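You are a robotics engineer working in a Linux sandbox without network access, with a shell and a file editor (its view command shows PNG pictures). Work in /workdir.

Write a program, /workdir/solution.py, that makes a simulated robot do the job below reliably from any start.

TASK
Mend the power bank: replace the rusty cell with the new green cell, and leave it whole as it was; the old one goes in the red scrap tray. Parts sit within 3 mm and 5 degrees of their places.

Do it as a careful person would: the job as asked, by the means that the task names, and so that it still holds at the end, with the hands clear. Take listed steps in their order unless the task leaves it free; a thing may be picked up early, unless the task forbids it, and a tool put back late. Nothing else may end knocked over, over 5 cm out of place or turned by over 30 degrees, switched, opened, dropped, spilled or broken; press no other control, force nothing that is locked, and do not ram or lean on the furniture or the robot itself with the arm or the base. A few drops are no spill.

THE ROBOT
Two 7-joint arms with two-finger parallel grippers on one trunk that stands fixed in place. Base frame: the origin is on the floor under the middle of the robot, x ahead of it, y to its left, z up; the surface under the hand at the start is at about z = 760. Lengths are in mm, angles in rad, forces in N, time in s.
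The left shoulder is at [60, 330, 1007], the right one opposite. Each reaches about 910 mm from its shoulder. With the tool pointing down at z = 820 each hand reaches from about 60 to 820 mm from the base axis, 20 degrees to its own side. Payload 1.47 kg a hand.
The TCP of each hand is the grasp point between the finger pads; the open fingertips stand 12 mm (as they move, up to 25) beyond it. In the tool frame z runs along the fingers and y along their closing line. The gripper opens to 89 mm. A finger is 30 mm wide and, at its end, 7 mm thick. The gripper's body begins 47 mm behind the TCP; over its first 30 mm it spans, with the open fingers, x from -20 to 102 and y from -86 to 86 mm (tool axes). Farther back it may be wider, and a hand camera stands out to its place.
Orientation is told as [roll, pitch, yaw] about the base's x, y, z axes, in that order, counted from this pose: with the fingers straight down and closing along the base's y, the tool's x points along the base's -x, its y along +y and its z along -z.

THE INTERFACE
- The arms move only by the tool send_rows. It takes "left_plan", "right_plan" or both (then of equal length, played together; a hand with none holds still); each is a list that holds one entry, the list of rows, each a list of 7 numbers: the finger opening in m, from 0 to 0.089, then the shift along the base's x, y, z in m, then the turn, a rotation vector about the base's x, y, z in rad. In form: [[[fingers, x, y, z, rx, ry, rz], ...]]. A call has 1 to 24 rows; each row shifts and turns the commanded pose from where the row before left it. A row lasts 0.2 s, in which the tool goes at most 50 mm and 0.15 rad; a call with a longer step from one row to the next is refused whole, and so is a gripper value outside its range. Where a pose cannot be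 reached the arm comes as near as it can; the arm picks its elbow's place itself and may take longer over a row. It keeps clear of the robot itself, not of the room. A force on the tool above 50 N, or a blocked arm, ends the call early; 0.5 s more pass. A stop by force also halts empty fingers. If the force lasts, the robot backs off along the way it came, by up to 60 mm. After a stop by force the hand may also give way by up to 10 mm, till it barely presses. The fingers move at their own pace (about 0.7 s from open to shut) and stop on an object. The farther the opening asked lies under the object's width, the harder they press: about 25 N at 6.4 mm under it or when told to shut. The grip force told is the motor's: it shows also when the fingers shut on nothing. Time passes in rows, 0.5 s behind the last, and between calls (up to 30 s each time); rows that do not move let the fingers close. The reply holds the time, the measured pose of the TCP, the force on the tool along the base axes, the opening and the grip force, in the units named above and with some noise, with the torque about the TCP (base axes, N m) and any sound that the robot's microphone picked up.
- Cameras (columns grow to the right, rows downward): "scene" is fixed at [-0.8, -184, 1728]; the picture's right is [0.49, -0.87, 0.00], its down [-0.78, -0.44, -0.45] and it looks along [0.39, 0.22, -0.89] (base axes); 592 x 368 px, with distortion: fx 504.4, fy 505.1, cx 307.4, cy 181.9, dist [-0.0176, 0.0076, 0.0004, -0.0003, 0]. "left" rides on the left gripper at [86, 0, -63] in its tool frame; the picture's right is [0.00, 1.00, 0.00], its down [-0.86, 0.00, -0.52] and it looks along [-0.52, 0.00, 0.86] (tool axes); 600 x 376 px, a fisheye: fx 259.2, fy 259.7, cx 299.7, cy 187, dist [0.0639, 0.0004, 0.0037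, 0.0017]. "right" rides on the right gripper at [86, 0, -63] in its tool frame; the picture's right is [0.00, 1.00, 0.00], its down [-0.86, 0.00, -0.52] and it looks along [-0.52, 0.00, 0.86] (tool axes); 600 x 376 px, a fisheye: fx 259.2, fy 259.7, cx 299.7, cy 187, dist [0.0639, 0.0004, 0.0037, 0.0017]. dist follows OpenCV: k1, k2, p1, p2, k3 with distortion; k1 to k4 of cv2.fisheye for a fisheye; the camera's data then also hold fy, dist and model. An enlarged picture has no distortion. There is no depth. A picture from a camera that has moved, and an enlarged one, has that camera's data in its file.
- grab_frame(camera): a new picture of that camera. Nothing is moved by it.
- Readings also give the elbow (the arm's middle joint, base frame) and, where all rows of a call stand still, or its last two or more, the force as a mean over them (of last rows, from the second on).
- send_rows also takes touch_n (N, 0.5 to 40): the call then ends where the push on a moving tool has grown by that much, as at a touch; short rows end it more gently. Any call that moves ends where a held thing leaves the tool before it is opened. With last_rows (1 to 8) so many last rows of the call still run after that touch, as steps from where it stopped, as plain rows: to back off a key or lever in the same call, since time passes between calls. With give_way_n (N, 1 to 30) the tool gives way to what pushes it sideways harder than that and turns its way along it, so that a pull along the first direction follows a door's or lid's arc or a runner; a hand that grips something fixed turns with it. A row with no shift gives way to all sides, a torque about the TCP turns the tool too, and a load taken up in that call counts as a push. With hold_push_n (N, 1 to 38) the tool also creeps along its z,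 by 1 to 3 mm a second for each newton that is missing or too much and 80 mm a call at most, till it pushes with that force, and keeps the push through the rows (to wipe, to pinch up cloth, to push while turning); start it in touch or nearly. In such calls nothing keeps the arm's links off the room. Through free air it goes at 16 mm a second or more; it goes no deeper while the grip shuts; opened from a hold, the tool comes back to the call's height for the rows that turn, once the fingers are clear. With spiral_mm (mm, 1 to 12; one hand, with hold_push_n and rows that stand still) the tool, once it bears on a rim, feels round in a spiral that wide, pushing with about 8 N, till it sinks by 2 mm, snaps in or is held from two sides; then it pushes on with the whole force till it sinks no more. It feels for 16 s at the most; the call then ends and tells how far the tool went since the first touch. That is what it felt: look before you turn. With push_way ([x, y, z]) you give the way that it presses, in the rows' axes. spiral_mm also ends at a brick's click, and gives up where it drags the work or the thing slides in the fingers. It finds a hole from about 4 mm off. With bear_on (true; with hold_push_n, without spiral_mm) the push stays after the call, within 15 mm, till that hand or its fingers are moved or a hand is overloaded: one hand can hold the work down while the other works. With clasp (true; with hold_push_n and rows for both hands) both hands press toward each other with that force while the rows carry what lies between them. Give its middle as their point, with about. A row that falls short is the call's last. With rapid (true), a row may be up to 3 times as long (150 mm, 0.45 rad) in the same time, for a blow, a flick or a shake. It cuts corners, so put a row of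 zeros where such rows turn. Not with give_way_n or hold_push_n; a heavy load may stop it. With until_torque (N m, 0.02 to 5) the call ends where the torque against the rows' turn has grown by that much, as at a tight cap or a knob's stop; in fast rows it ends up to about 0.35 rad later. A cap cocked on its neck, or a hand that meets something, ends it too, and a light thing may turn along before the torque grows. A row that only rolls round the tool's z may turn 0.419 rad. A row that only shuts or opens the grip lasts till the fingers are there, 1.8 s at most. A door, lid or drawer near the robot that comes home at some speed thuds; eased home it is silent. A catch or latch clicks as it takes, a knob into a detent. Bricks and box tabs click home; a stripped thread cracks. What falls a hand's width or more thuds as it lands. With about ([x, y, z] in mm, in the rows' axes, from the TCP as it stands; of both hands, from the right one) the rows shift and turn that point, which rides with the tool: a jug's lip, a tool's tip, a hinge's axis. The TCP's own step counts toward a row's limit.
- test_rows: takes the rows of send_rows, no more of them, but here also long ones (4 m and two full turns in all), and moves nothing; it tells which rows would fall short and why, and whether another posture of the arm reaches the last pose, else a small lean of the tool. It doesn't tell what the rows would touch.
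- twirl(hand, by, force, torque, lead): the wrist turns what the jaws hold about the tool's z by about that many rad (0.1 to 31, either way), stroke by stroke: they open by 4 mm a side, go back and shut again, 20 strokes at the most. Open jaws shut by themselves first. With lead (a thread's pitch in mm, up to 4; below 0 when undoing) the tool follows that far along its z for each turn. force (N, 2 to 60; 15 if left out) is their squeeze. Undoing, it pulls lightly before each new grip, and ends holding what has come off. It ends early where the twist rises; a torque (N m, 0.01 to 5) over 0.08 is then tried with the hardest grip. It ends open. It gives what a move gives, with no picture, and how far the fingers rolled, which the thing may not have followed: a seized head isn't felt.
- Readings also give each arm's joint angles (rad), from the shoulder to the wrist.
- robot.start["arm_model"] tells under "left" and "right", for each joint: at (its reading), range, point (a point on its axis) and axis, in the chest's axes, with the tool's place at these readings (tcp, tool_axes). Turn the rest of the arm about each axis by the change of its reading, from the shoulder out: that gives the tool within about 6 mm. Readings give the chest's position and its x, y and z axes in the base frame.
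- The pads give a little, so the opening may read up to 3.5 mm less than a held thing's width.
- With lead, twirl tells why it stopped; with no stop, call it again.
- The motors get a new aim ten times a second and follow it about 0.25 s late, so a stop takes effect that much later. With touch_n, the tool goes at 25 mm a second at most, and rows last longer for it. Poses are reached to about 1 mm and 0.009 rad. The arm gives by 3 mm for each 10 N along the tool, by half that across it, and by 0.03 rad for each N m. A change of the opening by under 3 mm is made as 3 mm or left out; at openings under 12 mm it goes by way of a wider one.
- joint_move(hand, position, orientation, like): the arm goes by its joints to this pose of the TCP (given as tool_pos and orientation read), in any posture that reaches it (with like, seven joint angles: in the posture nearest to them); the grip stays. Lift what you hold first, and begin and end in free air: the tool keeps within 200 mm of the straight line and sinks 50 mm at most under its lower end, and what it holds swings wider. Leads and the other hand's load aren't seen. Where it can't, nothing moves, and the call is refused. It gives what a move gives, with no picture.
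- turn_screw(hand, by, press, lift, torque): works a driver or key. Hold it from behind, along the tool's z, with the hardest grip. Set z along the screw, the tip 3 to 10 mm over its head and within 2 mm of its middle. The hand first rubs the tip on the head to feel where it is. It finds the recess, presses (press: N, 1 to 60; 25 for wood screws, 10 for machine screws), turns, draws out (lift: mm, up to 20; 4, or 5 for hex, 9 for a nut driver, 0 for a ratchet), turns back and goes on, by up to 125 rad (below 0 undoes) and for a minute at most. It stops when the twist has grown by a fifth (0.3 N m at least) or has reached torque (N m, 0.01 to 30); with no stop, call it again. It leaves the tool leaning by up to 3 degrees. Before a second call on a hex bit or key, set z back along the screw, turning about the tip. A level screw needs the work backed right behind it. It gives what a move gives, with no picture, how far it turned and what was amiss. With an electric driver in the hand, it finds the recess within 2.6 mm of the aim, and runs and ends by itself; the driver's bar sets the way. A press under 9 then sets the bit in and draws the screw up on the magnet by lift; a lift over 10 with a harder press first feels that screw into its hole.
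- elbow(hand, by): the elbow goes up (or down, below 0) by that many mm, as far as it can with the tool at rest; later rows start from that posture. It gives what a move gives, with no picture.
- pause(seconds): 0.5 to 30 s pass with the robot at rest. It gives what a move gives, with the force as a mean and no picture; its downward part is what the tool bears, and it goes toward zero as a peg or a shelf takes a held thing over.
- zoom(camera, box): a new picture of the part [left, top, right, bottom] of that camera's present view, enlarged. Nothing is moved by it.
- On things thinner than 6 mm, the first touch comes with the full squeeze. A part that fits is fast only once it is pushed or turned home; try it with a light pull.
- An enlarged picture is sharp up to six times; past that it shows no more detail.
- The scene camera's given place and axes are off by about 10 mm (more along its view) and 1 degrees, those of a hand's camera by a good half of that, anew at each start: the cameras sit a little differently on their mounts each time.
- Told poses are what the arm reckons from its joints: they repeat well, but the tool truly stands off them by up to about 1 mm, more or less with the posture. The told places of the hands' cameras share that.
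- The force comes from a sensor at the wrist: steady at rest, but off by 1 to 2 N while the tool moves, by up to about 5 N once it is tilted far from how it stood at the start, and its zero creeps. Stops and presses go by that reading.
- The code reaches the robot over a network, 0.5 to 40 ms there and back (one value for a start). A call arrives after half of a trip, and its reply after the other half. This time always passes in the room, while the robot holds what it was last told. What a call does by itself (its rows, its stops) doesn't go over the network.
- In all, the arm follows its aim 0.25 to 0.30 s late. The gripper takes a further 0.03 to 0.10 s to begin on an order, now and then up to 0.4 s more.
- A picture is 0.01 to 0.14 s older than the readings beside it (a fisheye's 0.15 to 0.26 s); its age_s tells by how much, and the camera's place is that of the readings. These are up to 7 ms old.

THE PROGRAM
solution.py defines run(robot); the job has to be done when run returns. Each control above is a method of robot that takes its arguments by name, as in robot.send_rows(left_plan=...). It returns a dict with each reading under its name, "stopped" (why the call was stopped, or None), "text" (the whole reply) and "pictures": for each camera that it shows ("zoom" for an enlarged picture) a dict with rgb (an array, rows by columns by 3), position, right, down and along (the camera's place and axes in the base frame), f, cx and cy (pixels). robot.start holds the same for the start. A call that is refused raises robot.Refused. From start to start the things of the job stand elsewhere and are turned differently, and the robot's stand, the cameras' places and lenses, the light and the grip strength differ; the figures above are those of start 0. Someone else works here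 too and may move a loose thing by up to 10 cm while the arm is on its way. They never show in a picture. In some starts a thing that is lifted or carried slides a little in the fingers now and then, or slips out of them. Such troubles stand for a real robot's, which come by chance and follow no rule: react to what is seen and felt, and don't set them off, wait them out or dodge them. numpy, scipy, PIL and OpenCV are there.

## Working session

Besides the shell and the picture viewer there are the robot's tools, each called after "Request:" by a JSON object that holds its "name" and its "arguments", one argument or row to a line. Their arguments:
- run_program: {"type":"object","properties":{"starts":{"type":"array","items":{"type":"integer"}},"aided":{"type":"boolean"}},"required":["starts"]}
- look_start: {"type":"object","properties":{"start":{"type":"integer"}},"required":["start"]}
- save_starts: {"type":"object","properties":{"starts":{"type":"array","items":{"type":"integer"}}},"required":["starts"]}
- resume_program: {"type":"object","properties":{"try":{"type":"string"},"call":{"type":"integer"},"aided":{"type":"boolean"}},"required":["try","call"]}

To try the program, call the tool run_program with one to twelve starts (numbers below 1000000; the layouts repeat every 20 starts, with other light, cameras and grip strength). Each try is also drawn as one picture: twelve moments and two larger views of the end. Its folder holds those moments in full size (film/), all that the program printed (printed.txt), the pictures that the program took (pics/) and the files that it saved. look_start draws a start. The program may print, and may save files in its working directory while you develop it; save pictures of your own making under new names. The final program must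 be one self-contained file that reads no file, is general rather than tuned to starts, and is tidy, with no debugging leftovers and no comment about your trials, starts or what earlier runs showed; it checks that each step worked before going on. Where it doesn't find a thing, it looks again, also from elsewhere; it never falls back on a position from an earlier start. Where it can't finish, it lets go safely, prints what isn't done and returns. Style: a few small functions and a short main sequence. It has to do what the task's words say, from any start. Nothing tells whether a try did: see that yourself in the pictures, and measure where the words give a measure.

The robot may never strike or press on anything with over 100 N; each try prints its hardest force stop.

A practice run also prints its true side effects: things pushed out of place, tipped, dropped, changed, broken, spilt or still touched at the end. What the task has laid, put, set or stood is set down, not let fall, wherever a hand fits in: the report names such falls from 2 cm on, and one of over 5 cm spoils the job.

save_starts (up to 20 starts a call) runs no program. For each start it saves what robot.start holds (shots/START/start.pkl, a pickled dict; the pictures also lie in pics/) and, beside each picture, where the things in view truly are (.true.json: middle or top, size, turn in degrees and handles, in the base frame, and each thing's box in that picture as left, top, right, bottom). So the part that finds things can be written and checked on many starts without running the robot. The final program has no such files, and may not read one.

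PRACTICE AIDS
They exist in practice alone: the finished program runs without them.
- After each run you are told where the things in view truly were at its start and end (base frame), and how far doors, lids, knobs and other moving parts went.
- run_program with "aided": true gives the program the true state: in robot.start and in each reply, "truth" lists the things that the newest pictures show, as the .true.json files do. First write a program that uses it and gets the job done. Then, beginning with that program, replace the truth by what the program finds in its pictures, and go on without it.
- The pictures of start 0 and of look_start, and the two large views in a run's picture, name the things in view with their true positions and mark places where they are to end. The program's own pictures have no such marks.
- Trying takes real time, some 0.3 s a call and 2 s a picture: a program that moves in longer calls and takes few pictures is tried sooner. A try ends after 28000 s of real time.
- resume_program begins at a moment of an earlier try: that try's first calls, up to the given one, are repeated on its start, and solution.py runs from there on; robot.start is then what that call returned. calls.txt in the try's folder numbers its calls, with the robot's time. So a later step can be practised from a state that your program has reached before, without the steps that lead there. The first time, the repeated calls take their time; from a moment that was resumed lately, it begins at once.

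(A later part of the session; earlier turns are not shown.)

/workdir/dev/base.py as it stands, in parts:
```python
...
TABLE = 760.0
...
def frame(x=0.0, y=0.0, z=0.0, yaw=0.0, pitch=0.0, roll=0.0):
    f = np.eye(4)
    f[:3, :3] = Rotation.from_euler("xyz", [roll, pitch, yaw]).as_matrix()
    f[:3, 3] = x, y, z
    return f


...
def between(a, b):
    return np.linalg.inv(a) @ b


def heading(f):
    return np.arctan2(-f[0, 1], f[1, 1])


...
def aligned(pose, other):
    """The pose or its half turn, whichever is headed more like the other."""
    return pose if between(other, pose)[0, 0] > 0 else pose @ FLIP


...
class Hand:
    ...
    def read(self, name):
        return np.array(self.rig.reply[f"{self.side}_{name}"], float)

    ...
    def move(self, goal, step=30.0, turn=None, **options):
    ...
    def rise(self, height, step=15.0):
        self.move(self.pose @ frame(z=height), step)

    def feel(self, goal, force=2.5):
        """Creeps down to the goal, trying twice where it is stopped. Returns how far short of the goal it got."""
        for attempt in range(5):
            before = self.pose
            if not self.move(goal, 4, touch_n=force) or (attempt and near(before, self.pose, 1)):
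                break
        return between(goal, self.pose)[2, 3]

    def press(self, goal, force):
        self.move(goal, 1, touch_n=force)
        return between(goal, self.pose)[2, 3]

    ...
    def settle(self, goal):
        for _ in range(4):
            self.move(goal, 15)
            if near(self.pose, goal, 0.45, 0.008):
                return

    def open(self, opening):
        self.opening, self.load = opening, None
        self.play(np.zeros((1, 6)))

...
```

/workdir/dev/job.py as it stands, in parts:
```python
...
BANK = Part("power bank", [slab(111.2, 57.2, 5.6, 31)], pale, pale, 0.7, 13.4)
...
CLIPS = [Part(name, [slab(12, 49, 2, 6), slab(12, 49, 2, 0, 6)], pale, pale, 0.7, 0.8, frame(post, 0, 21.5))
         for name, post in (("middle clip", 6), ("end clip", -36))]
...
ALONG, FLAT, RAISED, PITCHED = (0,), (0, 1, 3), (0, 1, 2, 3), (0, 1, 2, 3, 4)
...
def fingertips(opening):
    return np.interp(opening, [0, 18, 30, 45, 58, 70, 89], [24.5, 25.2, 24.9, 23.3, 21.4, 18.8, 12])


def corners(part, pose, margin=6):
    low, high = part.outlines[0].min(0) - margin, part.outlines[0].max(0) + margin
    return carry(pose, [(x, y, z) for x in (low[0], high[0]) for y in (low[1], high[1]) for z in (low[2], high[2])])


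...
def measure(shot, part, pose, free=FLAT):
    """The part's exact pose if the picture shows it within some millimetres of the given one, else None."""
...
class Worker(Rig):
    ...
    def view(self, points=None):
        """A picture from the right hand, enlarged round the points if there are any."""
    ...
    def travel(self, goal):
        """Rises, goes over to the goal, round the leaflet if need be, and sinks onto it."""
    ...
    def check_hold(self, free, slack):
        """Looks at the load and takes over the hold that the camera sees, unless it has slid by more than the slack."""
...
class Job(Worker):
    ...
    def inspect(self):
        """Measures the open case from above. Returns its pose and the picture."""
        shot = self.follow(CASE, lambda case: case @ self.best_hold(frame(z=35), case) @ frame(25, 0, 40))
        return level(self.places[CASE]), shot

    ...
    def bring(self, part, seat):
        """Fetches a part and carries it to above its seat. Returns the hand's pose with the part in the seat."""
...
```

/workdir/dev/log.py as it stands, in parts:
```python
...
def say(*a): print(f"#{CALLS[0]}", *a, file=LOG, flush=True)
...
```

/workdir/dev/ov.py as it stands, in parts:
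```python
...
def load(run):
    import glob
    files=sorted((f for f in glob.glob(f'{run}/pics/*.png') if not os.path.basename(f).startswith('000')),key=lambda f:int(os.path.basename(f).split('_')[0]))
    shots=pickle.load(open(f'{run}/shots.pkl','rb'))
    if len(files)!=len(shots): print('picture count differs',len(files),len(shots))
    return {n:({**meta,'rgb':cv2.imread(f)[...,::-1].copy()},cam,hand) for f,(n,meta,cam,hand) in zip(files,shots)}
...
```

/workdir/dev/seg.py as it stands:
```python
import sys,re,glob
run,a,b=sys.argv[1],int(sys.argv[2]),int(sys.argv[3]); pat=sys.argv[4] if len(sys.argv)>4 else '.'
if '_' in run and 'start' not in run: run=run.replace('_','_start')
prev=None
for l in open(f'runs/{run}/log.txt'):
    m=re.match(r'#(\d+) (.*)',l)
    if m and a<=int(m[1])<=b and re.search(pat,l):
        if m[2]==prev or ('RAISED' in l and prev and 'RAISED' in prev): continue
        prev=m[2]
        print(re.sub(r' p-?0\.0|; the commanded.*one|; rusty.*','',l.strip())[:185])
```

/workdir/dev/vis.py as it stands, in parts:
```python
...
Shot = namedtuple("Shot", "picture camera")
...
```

Request:
{"name": "resume_program", "arguments": {
  "try": "025_start5",
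  "call": 256,
  "aided": true
}}

```text
start 5: the program ran to its end; ended at 471 s after 143 calls; force stops 0; side effects: bank lid is still touched; picture: runs/026_start5/film.png
truly, at the start (base frame, mm): power bank case middle [553.0, -263.0, 773.0], turned -42.0 degrees; green cell middle [418.0, -257.0, 769.0], turned -131.0 degrees; power bank lid middle [553.0, -263.0, 780.0], turned -42.0 degrees; red scrap tray top [356.0, 139.0, 764.0], turned -86.0 degrees; leaflet middle [552.0, 138.0, 893.0], turned -91.0 degrees; cell rest middle [375.0, -56.0, 766.0], turned -55.0 degrees; warming plate middle [735.0, 50.0, 794.0], turned 90.0 degrees; red scrap tray middle [356.0, 139.0, 772.0], turned -86.0 degrees; suction cup middle [700.0, -210.0, 781.0], turned 90.0 degrees; warming plate cord middle [722.0, 255.0, 767.0]; warming plate plug middle [730.0, 343.0, 818.0], turned 0.0 degrees; magnifying glass middle [895.0, -40.0, 769.0], turned 98.0 degrees
truly, at the end (base frame, mm): power bank case middle [393.0, -378.0, 773.0], turned -90.0 degrees; green cell middle [379.0, -364.0, 772.0], turned -90.0 degrees; green cell middle [407.0, -364.0, 772.0], turned -90.0 degrees; cell clip middle [393.0, -342.0, 785.0], turned -90.0 degrees; power bank lid middle [393.0, -378.0, 804.0], turned -91.0 degrees; rusty cell middle [358.0, 127.0, 773.0], turned -85.0 degrees; red scrap tray top [356.0, 139.0, 764.0], turned -86.0 degrees; cell rest middle [375.0, -56.0, 766.0], turned -55.0 degrees; suction cup middle [700.0, -210.0, 781.0], turned 90.0 degrees
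truly, parts that move: screwdriver swivel cap turns from 0 (shut) to 360 (open) degrees: -0 at the start, -0 to -0 on the way, -0 at the end
```

```bash
cd /workdir && python3 dev/seg.py 026_5 0 400 'TRY|inhand|check_hold|case \(|truth|SLID' | sed 's/green[^;]*; //g; s/clip[^;]*; //g' | cut -c1-150 | awk '/TRY/{print; t=1; next} /truth/{if(t){print "    ",$0; t=0}; next} /inhand/{next} {print "    ",$0}'
```

```text
     #2 measure [case (392.7 -379.0 760.0 y-90.8)] 4 -> (392.6 -378.8 762.5 y-90.9) 0.99 0.99
     #18 measure [case (392.6 -378.8 762.5 y-90.9)] 3 -> (394.0 -379.1 762.5 y-91.3) 0.68 0.68
     #20 check_hold [[0 2 4] 4] -> None (0.4 0.0 24.7 y0.0 p-0.1)
#27 TRY 0 0 [-0.1 -0.2  4.3] [-0.1  0.2  0.9] [-30.  40.   0.]
     #29 truth case [393 -378 773] -91/0; lid [393 -378 782] -91/1
     #32 check_hold [[0 2 4] 8] -> None (0.2 0.0 27.5 y0.0 p0.3)
#36 TRY -1 0 [-1.3  0.1  1.2] [-0.4  0.3  0.6] [-50. -40.  10.]
     #38 truth case [393 -378 773] -91/0; lid [393 -378 782] -91/0
     #41 check_hold [[0 2 4] 8] -> None (0.4 0.0 27.3 y-0.0 p0.1)
#47 TRY -2 0 [-2.2 -0.4  2.6] [-0.1  0.3 -0.6] [-60. -20.  10.]
     #49 truth case [393 -377 773] -91/0; lid [393 -376 783] -90/0
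     #52 check_hold [[0 2 4] 8] -> None (0.2 0.0 34.8 y0.0 p0.4)
#56 TRY -3 0 [-2.6  0.2  1.2] [-0.4  0.1  1.2] [  0. -50.  10.]
     #58 truth case [393 -377 773] -91/0; lid [393 -376 782] -91/0
     #61 check_hold [[0 2 4] 8] -> None (0.3 0.0 34.4 y-0.0 p0.1)
#67 TRY 1 0 [ 0.7 -0.   3.2] [-0.4  0.   1. ] [ 30. -30.   0.]
     #69 truth case [393 -377 773] -91/0; lid [393 -379 783] -91/0
     #72 check_hold [[0 2 4] 8] -> None (0.4 0.0 34.3 y-0.0)
#78 TRY 2 0 [1.8 0.1 6.9] [-0.4  0.5  0.2] [ 30. -30.   0.]
     #80 truth case [393 -377 773] -91/0; lid [393 -381 787] -91/0
     #83 check_hold [[0 2 4] 8] -> None (0.4 0.0 34.2 y-0.0)
#89 TRY 3 0 [ 2.9 -0.3  7.2] [-0.2  0.   0.7] [ 10. -50.   0.]
     #91 truth case [393 -377 773] -91/0; lid [393 -382 787] -91/0
     #94 check_hold [[0 2 4] 8] -> None (0.4 0.0 34.2 y-0.0)
#97 TRY 0 1 [-0.   0.9  2.6] [-0.7  0.5 -0.3] [ -40. -130.    0.]
     #99 truth case [394 -378 773] -92/0; lid [394 -379 783] -91/1
     #102 check_hold [[0 2 4] 8] -> None (0.4 0.0 34.5 y-0.0 p0.5)
#108 TRY 0 -1 [-0.  -1.5  2.9] [-0.6  0.4 -0.1] [-20. -90.   0.]
     #110 truth case [392 -379 773] -93/0; lid [392 -379 783] -91/0
     #113 check_hold [[0 2 4] 8] -> None (0.5 0.0 34.2 y-0.0 p0.3)
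#119 TRY 0 2 [ 0.3  2.3 18.2] [-0.3  0.4  0.5] [-30. -50.   0.]
     #121 truth case [392 -379 773] -93/0; lid [395 -379 798] -91/0
     #124 check_hold [[0 2 4] 8] -> None (0.5 0.0 34.2 y-0.0 p0.3)
#130 TRY 0 -2 [-0.3 -1.9  2.1] [-0.4  0.5  0.2] [ -60. -110.    0.]
     #132 truth case [391 -378 773] -91/0; lid [391 -378 782] -91/0
     #135 check_hold [[0 2 4] 8] -> None (0.4 0.0 34.2 y-0.0 p0.1)
#138 TRY 0 0 [-0.1  0.   1.7] [-0.4  0.5  0.8] [-70. -60. -10.]
     #140 truth case [393 -378 773] -90/0; lid [393 -378 782] -91/0
     #143 check_hold [[0 2 4] 8] -> None (0.4 0.0 34.2 y-0.0 p0.1)
```

```bash
cd /workdir && python3 - <<'E'
import glob,re
for f in sorted(glob.glob('runs/02[2-5]_*/log.txt')):
    o=[]; part=None
    for l in open(f):
        m=re.match(r'#(\d+) grip \[([a-z ]+) ',l)
        if m and ' r(' in l: part=m[2]
        n=l.split()[0]
        m=re.match(r'#\d+ lower .*-> ([-\d.]+)',l)
        if m and abs(float(m[1]))>1.8 and part!='rusty cell': o.append(f'{n} lower {part} {m[1]}')
        m=re.match(r'#\d+ inhand ([a-z ]+) \[ *([-\d.]+) +([-\d.]+) +([-\d.]+) *\] yaw (\S+) tilt (\S+) hold \(([-\d.]+) ([-\d.]+) ([-\d.]+)',l)
        if m:
            mid={'lid':10.3,'power bank':20.5,'new cell':9,'rusty cell':9}.get(m[1],3)
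            dz=float(m[4])+float(m[9])-mid
            if abs(dz)>1.7 or abs(float(m[2]))>2.2: o.append(f'{n} in {m[1]} dz {dz:.1f} x {m[2]} t{m[6]}')
        if 'slipped' in l and (not o or not o[-1].startswith(n)): o.append(n+' SLIP '+part)
    print(f[5:-8],'; '.join(o[:9]))
E
python3 dev/seg.py 025_1 200 365 'press|reply|check_hold|RAISED|truth|feel|seize' | sed 's/green[^;]*; //g; s/; lid.*//; s/ F\[.*//' | cut -c1-140 | awk '!/truth/ || !seen[$0 ~ /./ ? substr($0,6):0]++' | head -48
```

```text
022_start15 #84 lower end clip 2.9; #120 lower case 3.4; #179 in new cell dz -0.2 x -2.6 t69; #181 in new cell dz -0.2 x -2.6 t69; #204 SLIP new cell
022_start19 #152 lower case 4.3; #250 lower new cell 2.8; #278 lower new cell 3.5; #306 lower new cell 2.9; #331 lower new cell 3.4
022_start2 #100 lower middle clip 2.2; #120 lower case 3.3; #144 in rusty cell dz 0.4 x 3.4 t4; #181 lower new cell 2.9; #208 lower new cell 4.1; #233 lower new cell 5.4; #258 lower new cell -3.6; #286 lower new cell -2.7
022_start4 #118 lower case 3.9; #172 in new cell dz -0.3 x 7.7 t1; #174 in new cell dz -0.3 x 7.7 t1; #204 lower new cell 5.1; #232 lower new cell 5.1; #257 lower new cell 5.1; #284 lower new cell 4.5
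023_start12 
023_start13 #127 lower end clip 3.0; #143 lower middle clip 2.5; #185 in rusty cell dz -2.4 x 0.6 t14; #188 in rusty cell dz -2.6 x 0.1 t14
023_start14 
023_start18 #97 lower middle clip 2.5
023_start19 
023_start4 
024_start0 #103 lower middle clip 2.5
024_start1 #48 SLIP power bank; #86 SLIP end clip; #378 lower end clip 2.1
024_start13 #126 lower end clip 2.8; #145 lower middle clip 2.9; #190 in rusty cell dz -1.6 x 2.4 t9
024_start19 #83 lower end clip 2.2; #123 lower case 3.8
024_start2 #101 lower middle clip 1.9; #122 lower case 2.3; #143 in rusty cell dz 0.3 x 2.3 t9; #264 in lid dz -0.0 x -2.3 t0; #266 in lid dz 0.1 x -2.3 t0
024_start3 #83 lower end clip 1.9; #297 SLIP power bank
025_start1 #61 lower power bank 3.3; #78 lower end clip 2.0; #203 SLIP middle clip; #255 SLIP middle clip; #287 lower middle clip 6.0; #423 lower lid 5.2
025_start5 #123 lower case 3.9; #303 lower lid 9.9; #308 lower lid 9.7; #363 lower lid 3.1
025_start6 #61 lower power bank 6.2; #66 lower power bank 5.8; #83 lower end clip 1.9; #206 SLIP middle clip
025_start7 #147 lower middle clip 2.2
025_start8 #78 lower end clip 2.0
#200 feel [(468.7 -384.8 783.5 y90.2) 3] -> -0.0 r(468.4 -384.2 783.5 y90.2 p0.1)
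#201 seize [middle clip (468.7 -384.8 760.0 y90.2) (468.7 -384.8 783.5 y90.2)] -> True (0.6 -0.0 23.7 y-0.0) clear 380
#203 reply 283.1 ['stopped in row 4 (right hand): the held thing left the tool'] [464.0, -311.3, 824.0]
#203 travel [(456.9 -191.4 823.7 y89.6)] RAISED the middle clip slipped out of the fingers
#208 truth case [377 -186 773] -89/0
#212 truth case [377 -186 773] -89/0; clip [469 -306 763] -90/0; clip [469 -362 763] -84/0
#219 feel [(469.3 -305.5 783.5 y89.7) 3] -> -1.2 r(469.3 -305.1 782.3 y89.6)
#220 seize [middle clip (469.3 -305.5 760.0 y89.7) (469.3 -305.5 783.5 y89.7)] -> True (0.2 0.0 23.5 y0.0) clear 302
#224 truth case [377 -186 773] -89/0; clip [457 -192 804] -90/0
#226 check_hold [[0] 1.8] -> None (-0.1 0.0 23.5 y0.0)
#229 press [(376.9 -191.8 798.0 y89.9) 13] -> 10.9 r(378.6 -191.3 808.9 y89.9)
#235 press [(376.9 -190.6 798.0 y89.9) 13] -> 11.4 r(377.6 -190.6 809.4 y89.8)
#241 press [(376.9 -193.0 798.0 y89.9) 13] -> 11.8 r(378.7 -192.8 809.8 y89.9 p-0.1)
#246 press [(375.7 -191.8 798.0 y89.9) 13] -> 11.4 r(376.8 -191.9 809.4 y89.7 p-0.1)
#252 press [(378.1 -191.8 798.0 y89.9) 13] -> 11.4 r(378.8 -192.2 809.4 y89.7)
#253 snap_on [middle clip] RAISED the middle clip does not find its seat
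#255 reply 338.6 ['stopped in row 8 (right hand): the held thing left the tool'] [438.0, -319.7, 823.6]
#255 travel [(469.0 -385.6 795.5 y90.0)] RAISED the middle clip slipped out of the fingers
#260 truth case [385 -184 773] -89/0
#267 truth case [385 -184 773] -89/0; clip [421 -283 763] -93/0; clip [469 -362 763] -84/0
#281 feel [(421.1 -283.5 785.8 y177.1) 3] -> 0.0 r(421.2 -283.5 785.8 y177.4 p-0.1)
#282 seize [middle clip (421.1 -283.5 760.0 y87.1) (421.1 -283.5 785.8 y177.1)] -> True (0.0 0.1 25.8 y90.0) clear 266
#282 take [middle clip (385.2 -189.9 781.5 y90.2)] RAISED the middle clip was hemmed in
#287 feel [(469.0 -385.4 773.8 y90.0)] -> 18.0 r(468.4 -384.9 791.8 y90.2 p0.1)
#292 feel [(469.0 -205.4 773.8 y90.0)] -> 12.1 r(469.1 -205.7 785.9 y90.1 p0.1)
#298 truth case [385 -184 773] -89/0; clip [469 -206 763] -180/0; clip [469 -361 763] -84/0
#306 feel [(468.6 -206.7 783.5 y-179.9) 3] -> -0.1 r(468.2 -206.7 783.4 y-179.7 p0.5)
#307 seize [middle clip (468.6 -206.7 760.0 y0.1) (468.6 -206.7 783.5 y-179.9)] -> True (-0.4 -0.0 23.5 y-180.0) clear 189
#311 truth case [385 -184 773] -89/0; clip [464 -189 803] -90/1; clip [469 -361 763] -84/0
#313 check_hold [[0] 1.8] -> None (-0.2 0.0 23.5 y-180.0)
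#319 reply 408.1 ['heard: snap'] [386.1, -189.7, 805.5]
#319 press [(385.1 -190.1 798.0 y-89.7) 13] -> 7.5 r(386.1 -189.7 805.5 y-89.6 p-0.2)
#325 truth case [386 -183 773] -89/0; clip [386 -189 785] -90/0; clip [469 -361 763] -84/0
#343 feel [(469.2 -360.9 783.5 y95.7) 3] -> 0.3 r(469.4 -360.9 783.8 y95.7 p0.1)
#344 seize [end clip (469.2 -360.9 760.0 y95.7) (469.2 -360.9 783.5 y95.7)] -> True (-0.1 0.0 24.0 y-0.0) clear 356
#348 truth case [386 -183 773] -89/0; clip [386 -189 785] -90/0; clip [465 -149 803] -89/0
#350 check_hold [[0] 1.8] -> None (-0.3 -0.0 24.0 y-0.0)
#356 press [(385.3 -147.7 798.5 y90.6) 13] -> 11.1 r(386.5 -146.7 809.6 y90.7 p0.2)
#360 reply 455.8 ['heard: snap'] [386.1, -145.9, 805.8]
#360 press [(385.3 -146.5 798.5 y90.6) 13] -> 7.3 r(386.1 -145.9 805.8 y90.2)
#365 truth case [386 -182 773] -90/0; clip [386 -188 785] -90/0; clip [386 -146 785] -90/0
```

```bash
cd /workdir && grep "fit_new_cell \[\] ->" runs/025_start8/log.txt; cat > dev/x2.py <<'E'
def experiment(job):
    job.places = {BANK: frame(493, -344.5, TABLE, np.radians(87))}
    top = job.places[BANK] @ frame(z=31)
    def look():
        job.travel(top @ frame(z=46)); shot = job.view(corners(BANK, job.places[BANK])); measure(shot, BANK, job.places[BANK], RAISED); measure(shot, BANK, job.places[BANK], PITCHED)
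    look()
    for force in (3, 10, 20, 30, 40, 3):
        job.right.move(top @ frame(z=fingertips(0) + 8))
        job.right.settle(top @ frame(z=fingertips(0) + 6))
        job.right.press(top @ frame(z=fingertips(0) - 16), force)
        job.right.rise(12, 6)
        look()
E
python3 dev/res.py 025_8 281 dev/x2.py
```

```text
#186 fit_new_cell [] -> None 
```

Request:
{"name": "resume_program", "arguments": {
  "try": "025_start8",
  "call": 281,
  "aided": true
}}

```text
start 8: the program ran to its end; ended at 419 s after 61 calls; force stops 0; side effects: none; picture: runs/027_start8/film.png
truly, at the start (base frame, mm): power bank case middle [533.0, -227.0, 773.0], turned -81.0 degrees; green cell middle [457.0, -116.0, 769.0], turned -29.0 degrees; power bank lid middle [533.0, -227.0, 780.0], turned -81.0 degrees; red scrap tray top [454.0, 129.0, 764.0], turned -90.0 degrees; cell rest middle [439.0, -23.0, 766.0], turned -81.0 degrees; leaflet middle [645.0, 109.0, 893.0], turned -89.0 degrees; red scrap tray middle [454.0, 129.0, 772.0], turned -90.0 degrees; warming plate middle [835.0, 50.0, 794.0], turned 90.0 degrees
truly, at the end (base frame, mm): power bank case middle [502.0, -344.0, 773.0], turned -93.0 degrees; green cell middle [489.0, -329.0, 772.0], turned -93.0 degrees; power bank lid middle [503.0, -344.0, 782.0], turned -93.0 degrees; rusty cell middle [454.0, 116.0, 773.0], turned -90.0 degrees; red scrap tray top [455.0, 130.0, 764.0], turned -90.0 degrees; cell rest middle [439.0, -23.0, 766.0], turned -81.0 degrees; suction cup middle [800.0, -210.0, 781.0], turned 90.0 degrees
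truly, parts that move: screwdriver swivel cap turns from 0 (shut) to 360 (open) degrees: -0 at the start, -0 to -0 on the way, -0 at the end
```

```bash
cd /workdir && python3 dev/seg.py 027_8 0 400 'press|reply|measure|truth' | sed 's/green[^;]*; //g; s/clip[^;]*; //g; s/measure.*\] \([0-9]\) ->/m\1/' | cut -c1-150
```

```text
#3 truth case [493 -345 773] -93/0; lid [493 -344 782] -93/0
#3 m4 (493.2 -345.1 761.9 y87.0) 0.88 0.88
#3 m5 (493.1 -345.0 761.7 y87.4) 0.88 0.88
#9 press [(493.0 -344.5 799.5 y87.0) 3] -> 16.8 r(493.3 -344.2 816.3 y86.8 p-0.1) F[-0.1 -0.1  1. ] op0.0/22.3
#13 truth case [494 -345 773] -93/0; lid [494 -344 782] -93/0
#13 m4 (493.5 -344.8 762.0 y87.0) 0.87 0.87
#13 m5 (493.4 -345.0 762.0 y87.1 p0.2) 0.87 0.87
#19 press [(493.0 -344.5 799.5 y87.0) 10] -> 16.6 r(493.5 -344.7 816.1 y86.9) F[-0.6  0.   1.3] op0.0/22.1
#23 truth case [494 -345 773] -93/0; lid [494 -344 782] -93/0
#23 m4 (494.0 -344.7 762.1 y86.8) 0.88 0.88
#23 m5 (494.0 -344.9 762.1 y87.1 p0.3) 0.87 0.88
#29 press [(493.0 -344.5 799.5 y87.0) 20] -> 16.6 r(495.6 -344.3 816.1 y86.7 p-0.2) F[-0.9 -0.5  2.3] op0.0/21.8
#33 truth case [497 -344 773] -93/0; lid [497 -344 782] -93/0
#33 m4 (497.1 -344.5 761.9 y87.0) 0.44 0.87
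#33 m5 (497.1 -345.1 762.1 y86.6 p0.6) 0.87 0.88
#39 press [(493.0 -344.5 799.5 y87.0) 30] -> 16.7 r(497.3 -344.4 816.2 y86.9) F[-1.2 -0.3  3.5] op0.0/22.1
#43 truth case [502 -344 773] -93/0; lid [502 -344 782] -93/0
#43 m4 None 0.23 0.42
#43 m5 None 0.22 0.61
#46 press [(493.0 -344.5 799.5 y87.0) 40] -> 15.9 r(498.3 -344.5 815.4 y86.9) F[-5.9 -1.  29.3] op0.0/22.5
#51 truth case [502 -344 773] -93/0; lid [502 -344 782] -93/0
#51 m4 None 0.22 0.50
#51 m5 None 0.22 0.57
#57 press [(493.0 -344.5 799.5 y87.0) 3] -> 16.9 r(493.2 -343.9 816.4 y86.7 p0.1) F[-0.1 -0.1  0.9] op0.0/22.1
#61 truth case [502 -344 773] -93/0; lid [503 -344 782] -93/0
#61 m4 (502.4 -344.0 762.1 y86.1) 0.23 0.77
#61 m5 None 0.22 0.59
```

```bash
cd /workdir && python3 - <<'E'
import glob,re
n=miss=0
for f in sorted(glob.glob('runs/02[2-5]_*/log.txt')):
    L=open(f).read(); presses=set(re.findall(r'#(\d+) press ',L))
    late=[c for c in re.findall(r"#(\d+) reply .*heard: snap",L) if c not in presses]
    c=re.findall(r'press \[\([^)]* 79[78]\.\d y[^)]*\) 13\] -> ([\d.]+).*op48',L)
    print(f[5:-8],late,c[:8],re.findall(r'press \[\([^)]* 796\.0 y[^)]*\) (\d+)\] -> ([\d.]+)',L))
E
cat > dev/x3.py <<'E'
def experiment(job):
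    clip = CLIPS[0]; job.places[clip] = job.bench @ frame(-200, -95)
    case = job.inspect()[0]
    seat = aligned(case @ clip.seat, job.stance)
    job.bring(clip, seat)
    for x, y in [(0, 0), (-1, 0), (1, 0), (-2, 0), (2, 0), (0, 1), (0, -1), (0, 2), (0, -2), (0, 0), (-1.5, 0), (1.5, 0), (3, 0)]:
        shifted = case @ frame(x, y) @ np.linalg.inv(case) @ seat
        goal = shifted @ job.right.hold
        job.right.move(goal @ frame(z=14)); job.right.settle(goal @ frame(z=10))
        job.right.feel(goal @ frame(z=-3))
        at = between(case @ clip.seat, job.right.pose @ np.linalg.inv(job.right.hold))[:3, 3]
        say("TRY", x, y, at, job.right.read("force"))
        try: job.check_hold(ALONG, 3)
        except Setback as e: say("SLID")
        job.right.move(goal @ frame(z=14), 6)
E
python3 dev/res.py 025_8 186 dev/x3.py
```

```text
022_start15 [] [] []
022_start19 [] [] []
022_start2 [] [] []
022_start4 [] [] []
023_start12 [] ['7.2', '7.4'] []
023_start13 [] ['8.0', '8.8'] []
023_start14 [] ['7.2', '7.3'] []
023_start18 [] ['7.3', '7.5'] []
023_start19 [] ['8.8'] [('20', '15.7')]
023_start4 [] ['8.7', '12.2', '7.4'] [('20', '15.6')]
024_start0 [] ['11.0', '11.5', '7.3', '7.3'] []
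024_start1 [] ['7.5', '12.1', '11.9', '12.0', '11.9', '11.7', '12.1', '7.2'] [('20', '16.2'), ('40', '15.7'), ('20', '16.3'), ('40', '15.9'), ('20', '16.2'), ('40', '15.7')]
024_start13 [] ['7.9', '7.9'] []
024_start19 [] ['7.0', '8.9'] [('20', '15.7'), ('20', '15.6')]
024_start2 [] ['7.2', '7.4'] []
024_start3 [] ['7.2', '7.2'] []
025_start1 ['458'] ['10.9', '11.4', '11.8', '11.4', '11.4', '7.5', '11.1', '7.3'] []
025_start5 [] ['8.7', '7.7'] [('20', '16.2')]
025_start6 [] ['11.3', '7.3', '8.5'] [('20', '16.5')]
025_start7 [] [] []
025_start8 ['280'] ['7.3', '8.5'] [('20', '16.1')]
```

Request:
{"name": "resume_program", "arguments": {
  "try": "025_start8",
  "call": 186,
  "aided": true
}}

```text
start 8: the program ran to its end; ended at 376 s after 147 calls; force stops 0; side effects: bank clip is still touched; picture: runs/028_start8/film.png
truly, at the start (base frame, mm): power bank case middle [533.0, -227.0, 773.0], turned -81.0 degrees; green cell middle [457.0, -116.0, 769.0], turned -29.0 degrees; power bank lid middle [533.0, -227.0, 780.0], turned -81.0 degrees; red scrap tray top [454.0, 129.0, 764.0], turned -90.0 degrees; cell rest middle [439.0, -23.0, 766.0], turned -81.0 degrees; leaflet middle [645.0, 109.0, 893.0], turned -89.0 degrees; red scrap tray middle [454.0, 129.0, 772.0], turned -90.0 degrees; warming plate middle [835.0, 50.0, 794.0], turned 90.0 degrees
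truly, at the end (base frame, mm): power bank case middle [494.0, -345.0, 773.0], turned -90.0 degrees; green cell middle [480.0, -330.0, 772.0], turned -90.0 degrees; green cell middle [509.0, -331.0, 772.0], turned -90.0 degrees; cell clip middle [579.0, -465.0, 763.0], turned -90.0 degrees; cell clip middle [485.0, -355.0, 799.0], turned -91.0 degrees; power bank lid middle [484.0, -504.0, 770.0], turned -90.0 degrees; rusty cell middle [454.0, 116.0, 773.0], turned -90.0 degrees; red scrap tray top [455.0, 130.0, 764.0], turned -90.0 degrees; cell rest middle [439.0, -23.0, 766.0], turned -81.0 degrees; suction cup middle [800.0, -210.0, 781.0], turned 90.0 degrees
truly, parts that move: screwdriver swivel cap turns from 0 (shut) to 360 (open) degrees: -0 at the start, -0 to -0 on the way, -0 at the end
```

```bash
cd /workdir && python3 dev/seg.py 028_8 0 400 'TRY|reply|check_hold|truth|SLID|Error' | sed 's/green[^;]*; //g; s/; lid.*//; s/check_hold.*None//' | cut -c1-130 | awk '/TRY/{printf "\n%s",$0; next} {$1=""; printf " |%s",$0}'
```

```text
 | truth case [486 -345 773] -91/0 | truth case [486 -345 773] -91/0; clip [579 -465 763] -90/0; clip [579 -545 763] -90/0 | truth case [486 -345 773] -91/0; clip [566 -352 803] -91/0 | (0.6 -0.0 23.8 y0.0)
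#26 TRY 0 0 [0.1 0.4 1.7] [0.1 0.1 0.3] | truth case [486 -345 773] -91/0; clip [486 -351 786] -91/0 | (0.6 0.0 23.8 y0.0)
#37 TRY -1 0 [-0.7  0.2  1.6] [-0.2  0.3  0.5] | truth case [486 -345 773] -91/0; clip [486 -351 786] -90/0 | (0.5 0.0 23.8 y-0.0)
#48 TRY 1 0 [1.  0.7 5.1] [ 0.  -0.1  0. ] | truth case [487 -345 773] -91/0; clip [485 -353 789] -91/0 | (0.5 0.0 23.8 y-0.0)
#56 TRY -2 0 [-2.3  0.9  5.1] [0.1 0.1 0.2] | truth case [487 -345 773] -91/0; clip [486 -349 790] -91/0 | (0.4 0.0 23.8 y-0.0)
#64 TRY 2 0 [2.7 0.8 5. ] [0.  0.2 0.3] | truth case [488 -345 773] -91/0; clip [486 -354 789] -91/1 | (0.4 0.0 23.8 y-0.0)
#75 TRY 0 1 [0.3 1.3 1.3] [0.1 0.  0.6] | truth case [487 -346 773] -91/0; clip [487 -352 786] -90/1 | (0.3 0.0 23.8 y-0.0)
#84 TRY 0 -1 [-0.  -0.3  5. ] [0.1 0.1 0.3] | truth case [488 -346 773] -91/0; clip [485 -351 790] -90/0 | (0.3 0.0 23.8 y-0.0)
#94 TRY 0 2 [-0.6  2.7  1.5] [-0.3 -0.3  0.9] | truth case [489 -345 773] -91/0; clip [488 -351 786] -90/0 | (0.3 0.0 23.8 y-0.0)
#104 TRY 0 -2 [-0.1 -2.2  5.1] [0.  0.3 0. ] | truth case [489 -345 773] -91/0; clip [484 -351 790] -90/0 | (0.3 0.0 23.8 y-0.0)
#114 TRY 0 0 [-0.4 -0.   4.9] [0.2 0.1 0.4] | truth case [490 -345 773] -91/0; clip [486 -351 790] -90/0 | (0.3 0.0 23.8 y-0.0)
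#124 TRY -1.5 0 [-1.6 -0.2  4.8] [-0.1  0.1  0.4] | truth case [492 -345 773] -90/0; clip [485 -350 789] -90/1 | (0.2 0.0 23.8 y-0.0)
#134 TRY 1.5 0 [1.5 0.2 4.9] [ 0.2 -0.2  0.5] | truth case [492 -345 773] -90/0; clip [486 -353 789] -91/0 | (0.2 0.0 23.8 y-0.0)
#144 TRY 3 0 [3.  0.5 4.7] [-0.1  0.2  0.4] | truth case [494 -345 773] -90/0; clip [486 -355 789] -90/0 | (0.2 0.0 23.8 y-0.0)
```

```bash
cd /workdir && python3 - <<'E'
import glob,re,numpy as np
exec(open('dev/base.py').read())
V=r'\(([-\d.]+) ([-\d.]+) ([-\d.]+) y([-\d.]+)[^)]*\)'
F=lambda v:frame(*map(float,v[:3]),np.radians(float(v[3])))
for f in sorted(glob.glob('runs/02[2-5]_*/log.txt')):
    L=open(f).read(); m=re.search(r'#(\d+) fit_clips \[\] ->',L)
    if not m: continue
    n=m[1]
    c=re.findall(rf'#{n} measure \[case {V}\] 4 -> {V}',L)
    k=re.findall(rf'#{n} measure \[(?:middle|end) clip {V}\] 4 -> {V}',L)
    if not c: continue
    case=F(c[-1][4:]); 
    print(f[5:-8],f'case z {case[2,3]-760:.1f} h{np.degrees(heading(case)):.0f}',[ (between(F(x[:4]),F(x[4:]))[:3,3].round(1).tolist(), round(np.degrees(heading(between(F(x[:4]),F(x[4:])))),1)) for x in k])
d=[]
for f in sorted(glob.glob('runs/02[2-5]_*/log.txt')):
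    L=open(f).read()
    for m in re.finditer(rf'truth case \[(\S+) (\S+) 773\] (\S+)/0.*\n#\d+ measure \[case {V}\] 4 -> {V}',L):
        g=m.groups(); t=frame(float(g[0]),float(g[1]),760,np.radians(float(g[2]))); s=F(g[7:])
        if float(g[2])<0: d.append(between(t,s)[:3,3])
d=np.array(d); print(len(d),d.mean(0),d.std(0),np.polyfit(d[:,2],d[:,0],1))
for lo,hi in ((0,1.5),(1.5,2.2),(2.2,3),(3,6)):
    e=d[(d[:,2]>lo)&(d[:,2]<=hi)]; print(lo,len(e),e.mean(0).round(2),e.std(0).round(2))
E
```

```text
022_start15 case z 2.7 h89 [([-0.2, -0.1, 0.9], np.float64(-0.1)), ([-0.1, -0.6, 1.0], np.float64(-0.1))]
023_start12 case z 2.5 h-90 [([-0.1, 0.1, 1.1], np.float64(-0.3)), ([0.0, 0.1, 1.1], np.float64(-0.1))]
023_start13 case z 1.9 h-90 [([-0.2, 0.0, 0.6], np.float64(0.1)), ([-0.2, -0.1, 0.5], np.float64(0.1))]
023_start14 case z 2.4 h-90 [([-0.1, 0.1, 0.5], np.float64(-0.2)), ([-0.1, 0.0, 0.4], np.float64(0.1))]
023_start18 case z 2.6 h-91 [([-0.2, 0.1, 0.5], np.float64(-0.2)), ([-0.2, -0.1, 0.4], np.float64(0.3))]
023_start4 case z 3.7 h-90 [([-0.1, 0.0, 1.5], np.float64(0.5)), ([0.0, -0.5, 1.5], np.float64(0.2))]
024_start0 case z 2.3 h-89 [([-0.1, 0.0, 0.8], np.float64(0.2)), ([-0.1, 0.1, 0.8], np.float64(0.1))]
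024_start13 case z 2.0 h-91 [([-0.2, -0.0, 0.6], np.float64(-0.3)), ([-0.1, -0.2, 0.6], np.float64(0.3))]
024_start19 case z 2.9 h-91 [([-0.3, -0.0, 1.2], np.float64(0.2)), ([-0.3, -0.6, 1.2], np.float64(-0.2))]
024_start2 case z 2.5 h-92 [([-0.2, -0.1, 0.4], np.float64(-0.1)), ([-0.3, -0.4, 0.3], np.float64(0.2))]
024_start3 case z 2.2 h-90 [([-0.2, -0.0, 0.6], np.float64(-0.1)), ([-0.2, -0.0, 0.5], np.float64(-0.1))]
025_start1 case z 2.5 h-90 [([-0.2, 0.0, 0.8], np.float64(-0.3)), ([-0.1, 0.1, 0.9], np.float64(-0.3))]
025_start5 case z 2.6 h-91 [([-0.3, 0.1, 0.7], np.float64(-0.0)), ([-0.3, 0.1, 0.6], np.float64(0.1))]
025_start6 case z 3.0 h-91 [([-0.0, 0.1, 1.3], np.float64(0.1)), ([0.1, -0.1, 1.6], np.float64(-0.1))]
025_start7 case z 4.4 h-90 [([-0.2, 0.0, 0.7], np.float64(0.2)), ([-0.1, 0.2, 0.6], np.float64(-0.0))]
025_start8 case z 2.6 h-92 [([-0.3, -0.0, 0.8], np.float64(-0.3)), ([-0.2, -0.2, 0.9], np.float64(0.2))]
139 [-0.02093538 -0.06385055  1.96402878] [0.44159391 0.42449012 0.70200199] [ 0.09783311 -0.21308242]
0 42 [-0.14 -0.09  1.29] [0.49 0.5  0.22]
1.5 56 [ 0.08 -0.1   1.87] [0.35 0.36 0.16]
2.2 33 [-0.12 -0.03  2.49] [0.45 0.36 0.23]
3 8 [0.32 0.15 4.01] [0.35 0.55 0.34]
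```

```bash
cd /workdir && python3 - <<'E'
exec(open('dev/ov.py').read().split("if __name__")[0])
import glob
V=r'\(([-\d.]+) ([-\d.]+) ([-\d.]+) y([-\d.]+)[^)]*\)'
F=lambda v:frame(*map(float,v[:3]),np.radians(float(v[3])))
R=[]
for run in sorted(glob.glob('runs/02[2-5]_*')):
    L=open(run+'/log.txt').read(); S=None; o=[]
    for m in re.finditer(rf'#(\d+) inhand (?:middle|end) clip \[ *(\S+) +(\S+) +([-\d.]+) *\] yaw \S+ tilt ([01]) .*\n#\d+ measure \[(?:middle|end) clip {V}\] 1 ->',L):
        S=S or load(run); p,cam,hand=S[int(m[1])]; shot=Shot(p,cam); g=F(m.groups()[5:])
        a=between(hand,measure(shot,CLIPS[0],g,ALONG))[:3,3]; b=between(hand,measure(shot,CLIPS[0],g,(0,2)))[:3,3]; c=between(hand,measure(shot,CLIPS[0],g,RAISED))[:3,3]
        t=np.array([float(x) for x in m.groups()[1:4]])-[0,0,3]
        R.append(np.r_[a-t,b-t,c-t]); o.append(f'{a[0]-t[0]:.1f}/{c[0]-t[0]:.1f} z{a[2]-t[2]:.1f}/{c[2]-t[2]:.1f}')
    print(run[5:],' | '.join(o))
R=np.array(R); print(R.mean(0).round(2),R.std(0).round(2))
E
```

```text
022_start15 1.4/2.4 z-0.6/-1.6 | 1.3/2.1 z-0.0/-0.9
022_start19 
022_start2 
022_start4 
023_start12 1.0/2.3 z0.3/-0.8 | 0.4/4.1 z0.3/-2.9
023_start13 -0.7/1.2 z0.2/-1.6 | 0.2/1.9 z0.2/-1.4
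023_start14 0.7/0.9 z0.1/-0.1 | 0.6/1.9 z0.3/-1.0
023_start18 -0.0/1.3 z0.2/-1.1 | 0.2/1.7 z0.2/-1.3
023_start19 0.2/1.7 z-0.4/-2.1
023_start4 0.0/1.0 z-0.2/-1.2 | 0.1/1.0 z0.6/-0.4
024_start0 1.1/1.9 z-0.2/-0.9 | 0.2/1.2 z0.1/-0.8
024_start1 1.0/2.0 z0.0/-0.8
024_start13 -0.2/1.8 z0.1/-1.7 | -0.7/1.4 z0.1/-1.8
024_start19 0.7/1.8 z-0.1/-1.2 | 0.9/2.0 z-0.1/-1.4
024_start2 1.2/2.9 z0.3/-1.4 | 1.0/2.7 z0.5/-1.2
024_start3 0.9/2.4 z-0.2/-1.7 | 1.9/3.4 z-0.6/-2.1
025_start1 0.8/1.7 z-0.6/-1.4 | 1.0/2.3 z-0.2/-1.4 | 1.1/2.1 z-0.3/-1.2
025_start5 0.3/1.8 z0.5/-1.1 | 0.7/2.3 z-0.1/-1.8
025_start6 0.6/1.5 z-0.2/-1.2 | 1.5/2.3 z0.2/-0.7
025_start7 0.2/1.6 z0.2/-1.0 | 0.6/2.1 z-0.4/-1.7
025_start8 1.3/3.0 z-0.1/-1.8 | 1.1/2.4 z-0.4/-1.5
[ 0.65  0.08 -0.01  0.89  0.08 -0.26  2.    0.2  -1.32] [0.59 0.5  0.31 0.59 0.5  0.49 0.68 0.52 0.51]
```

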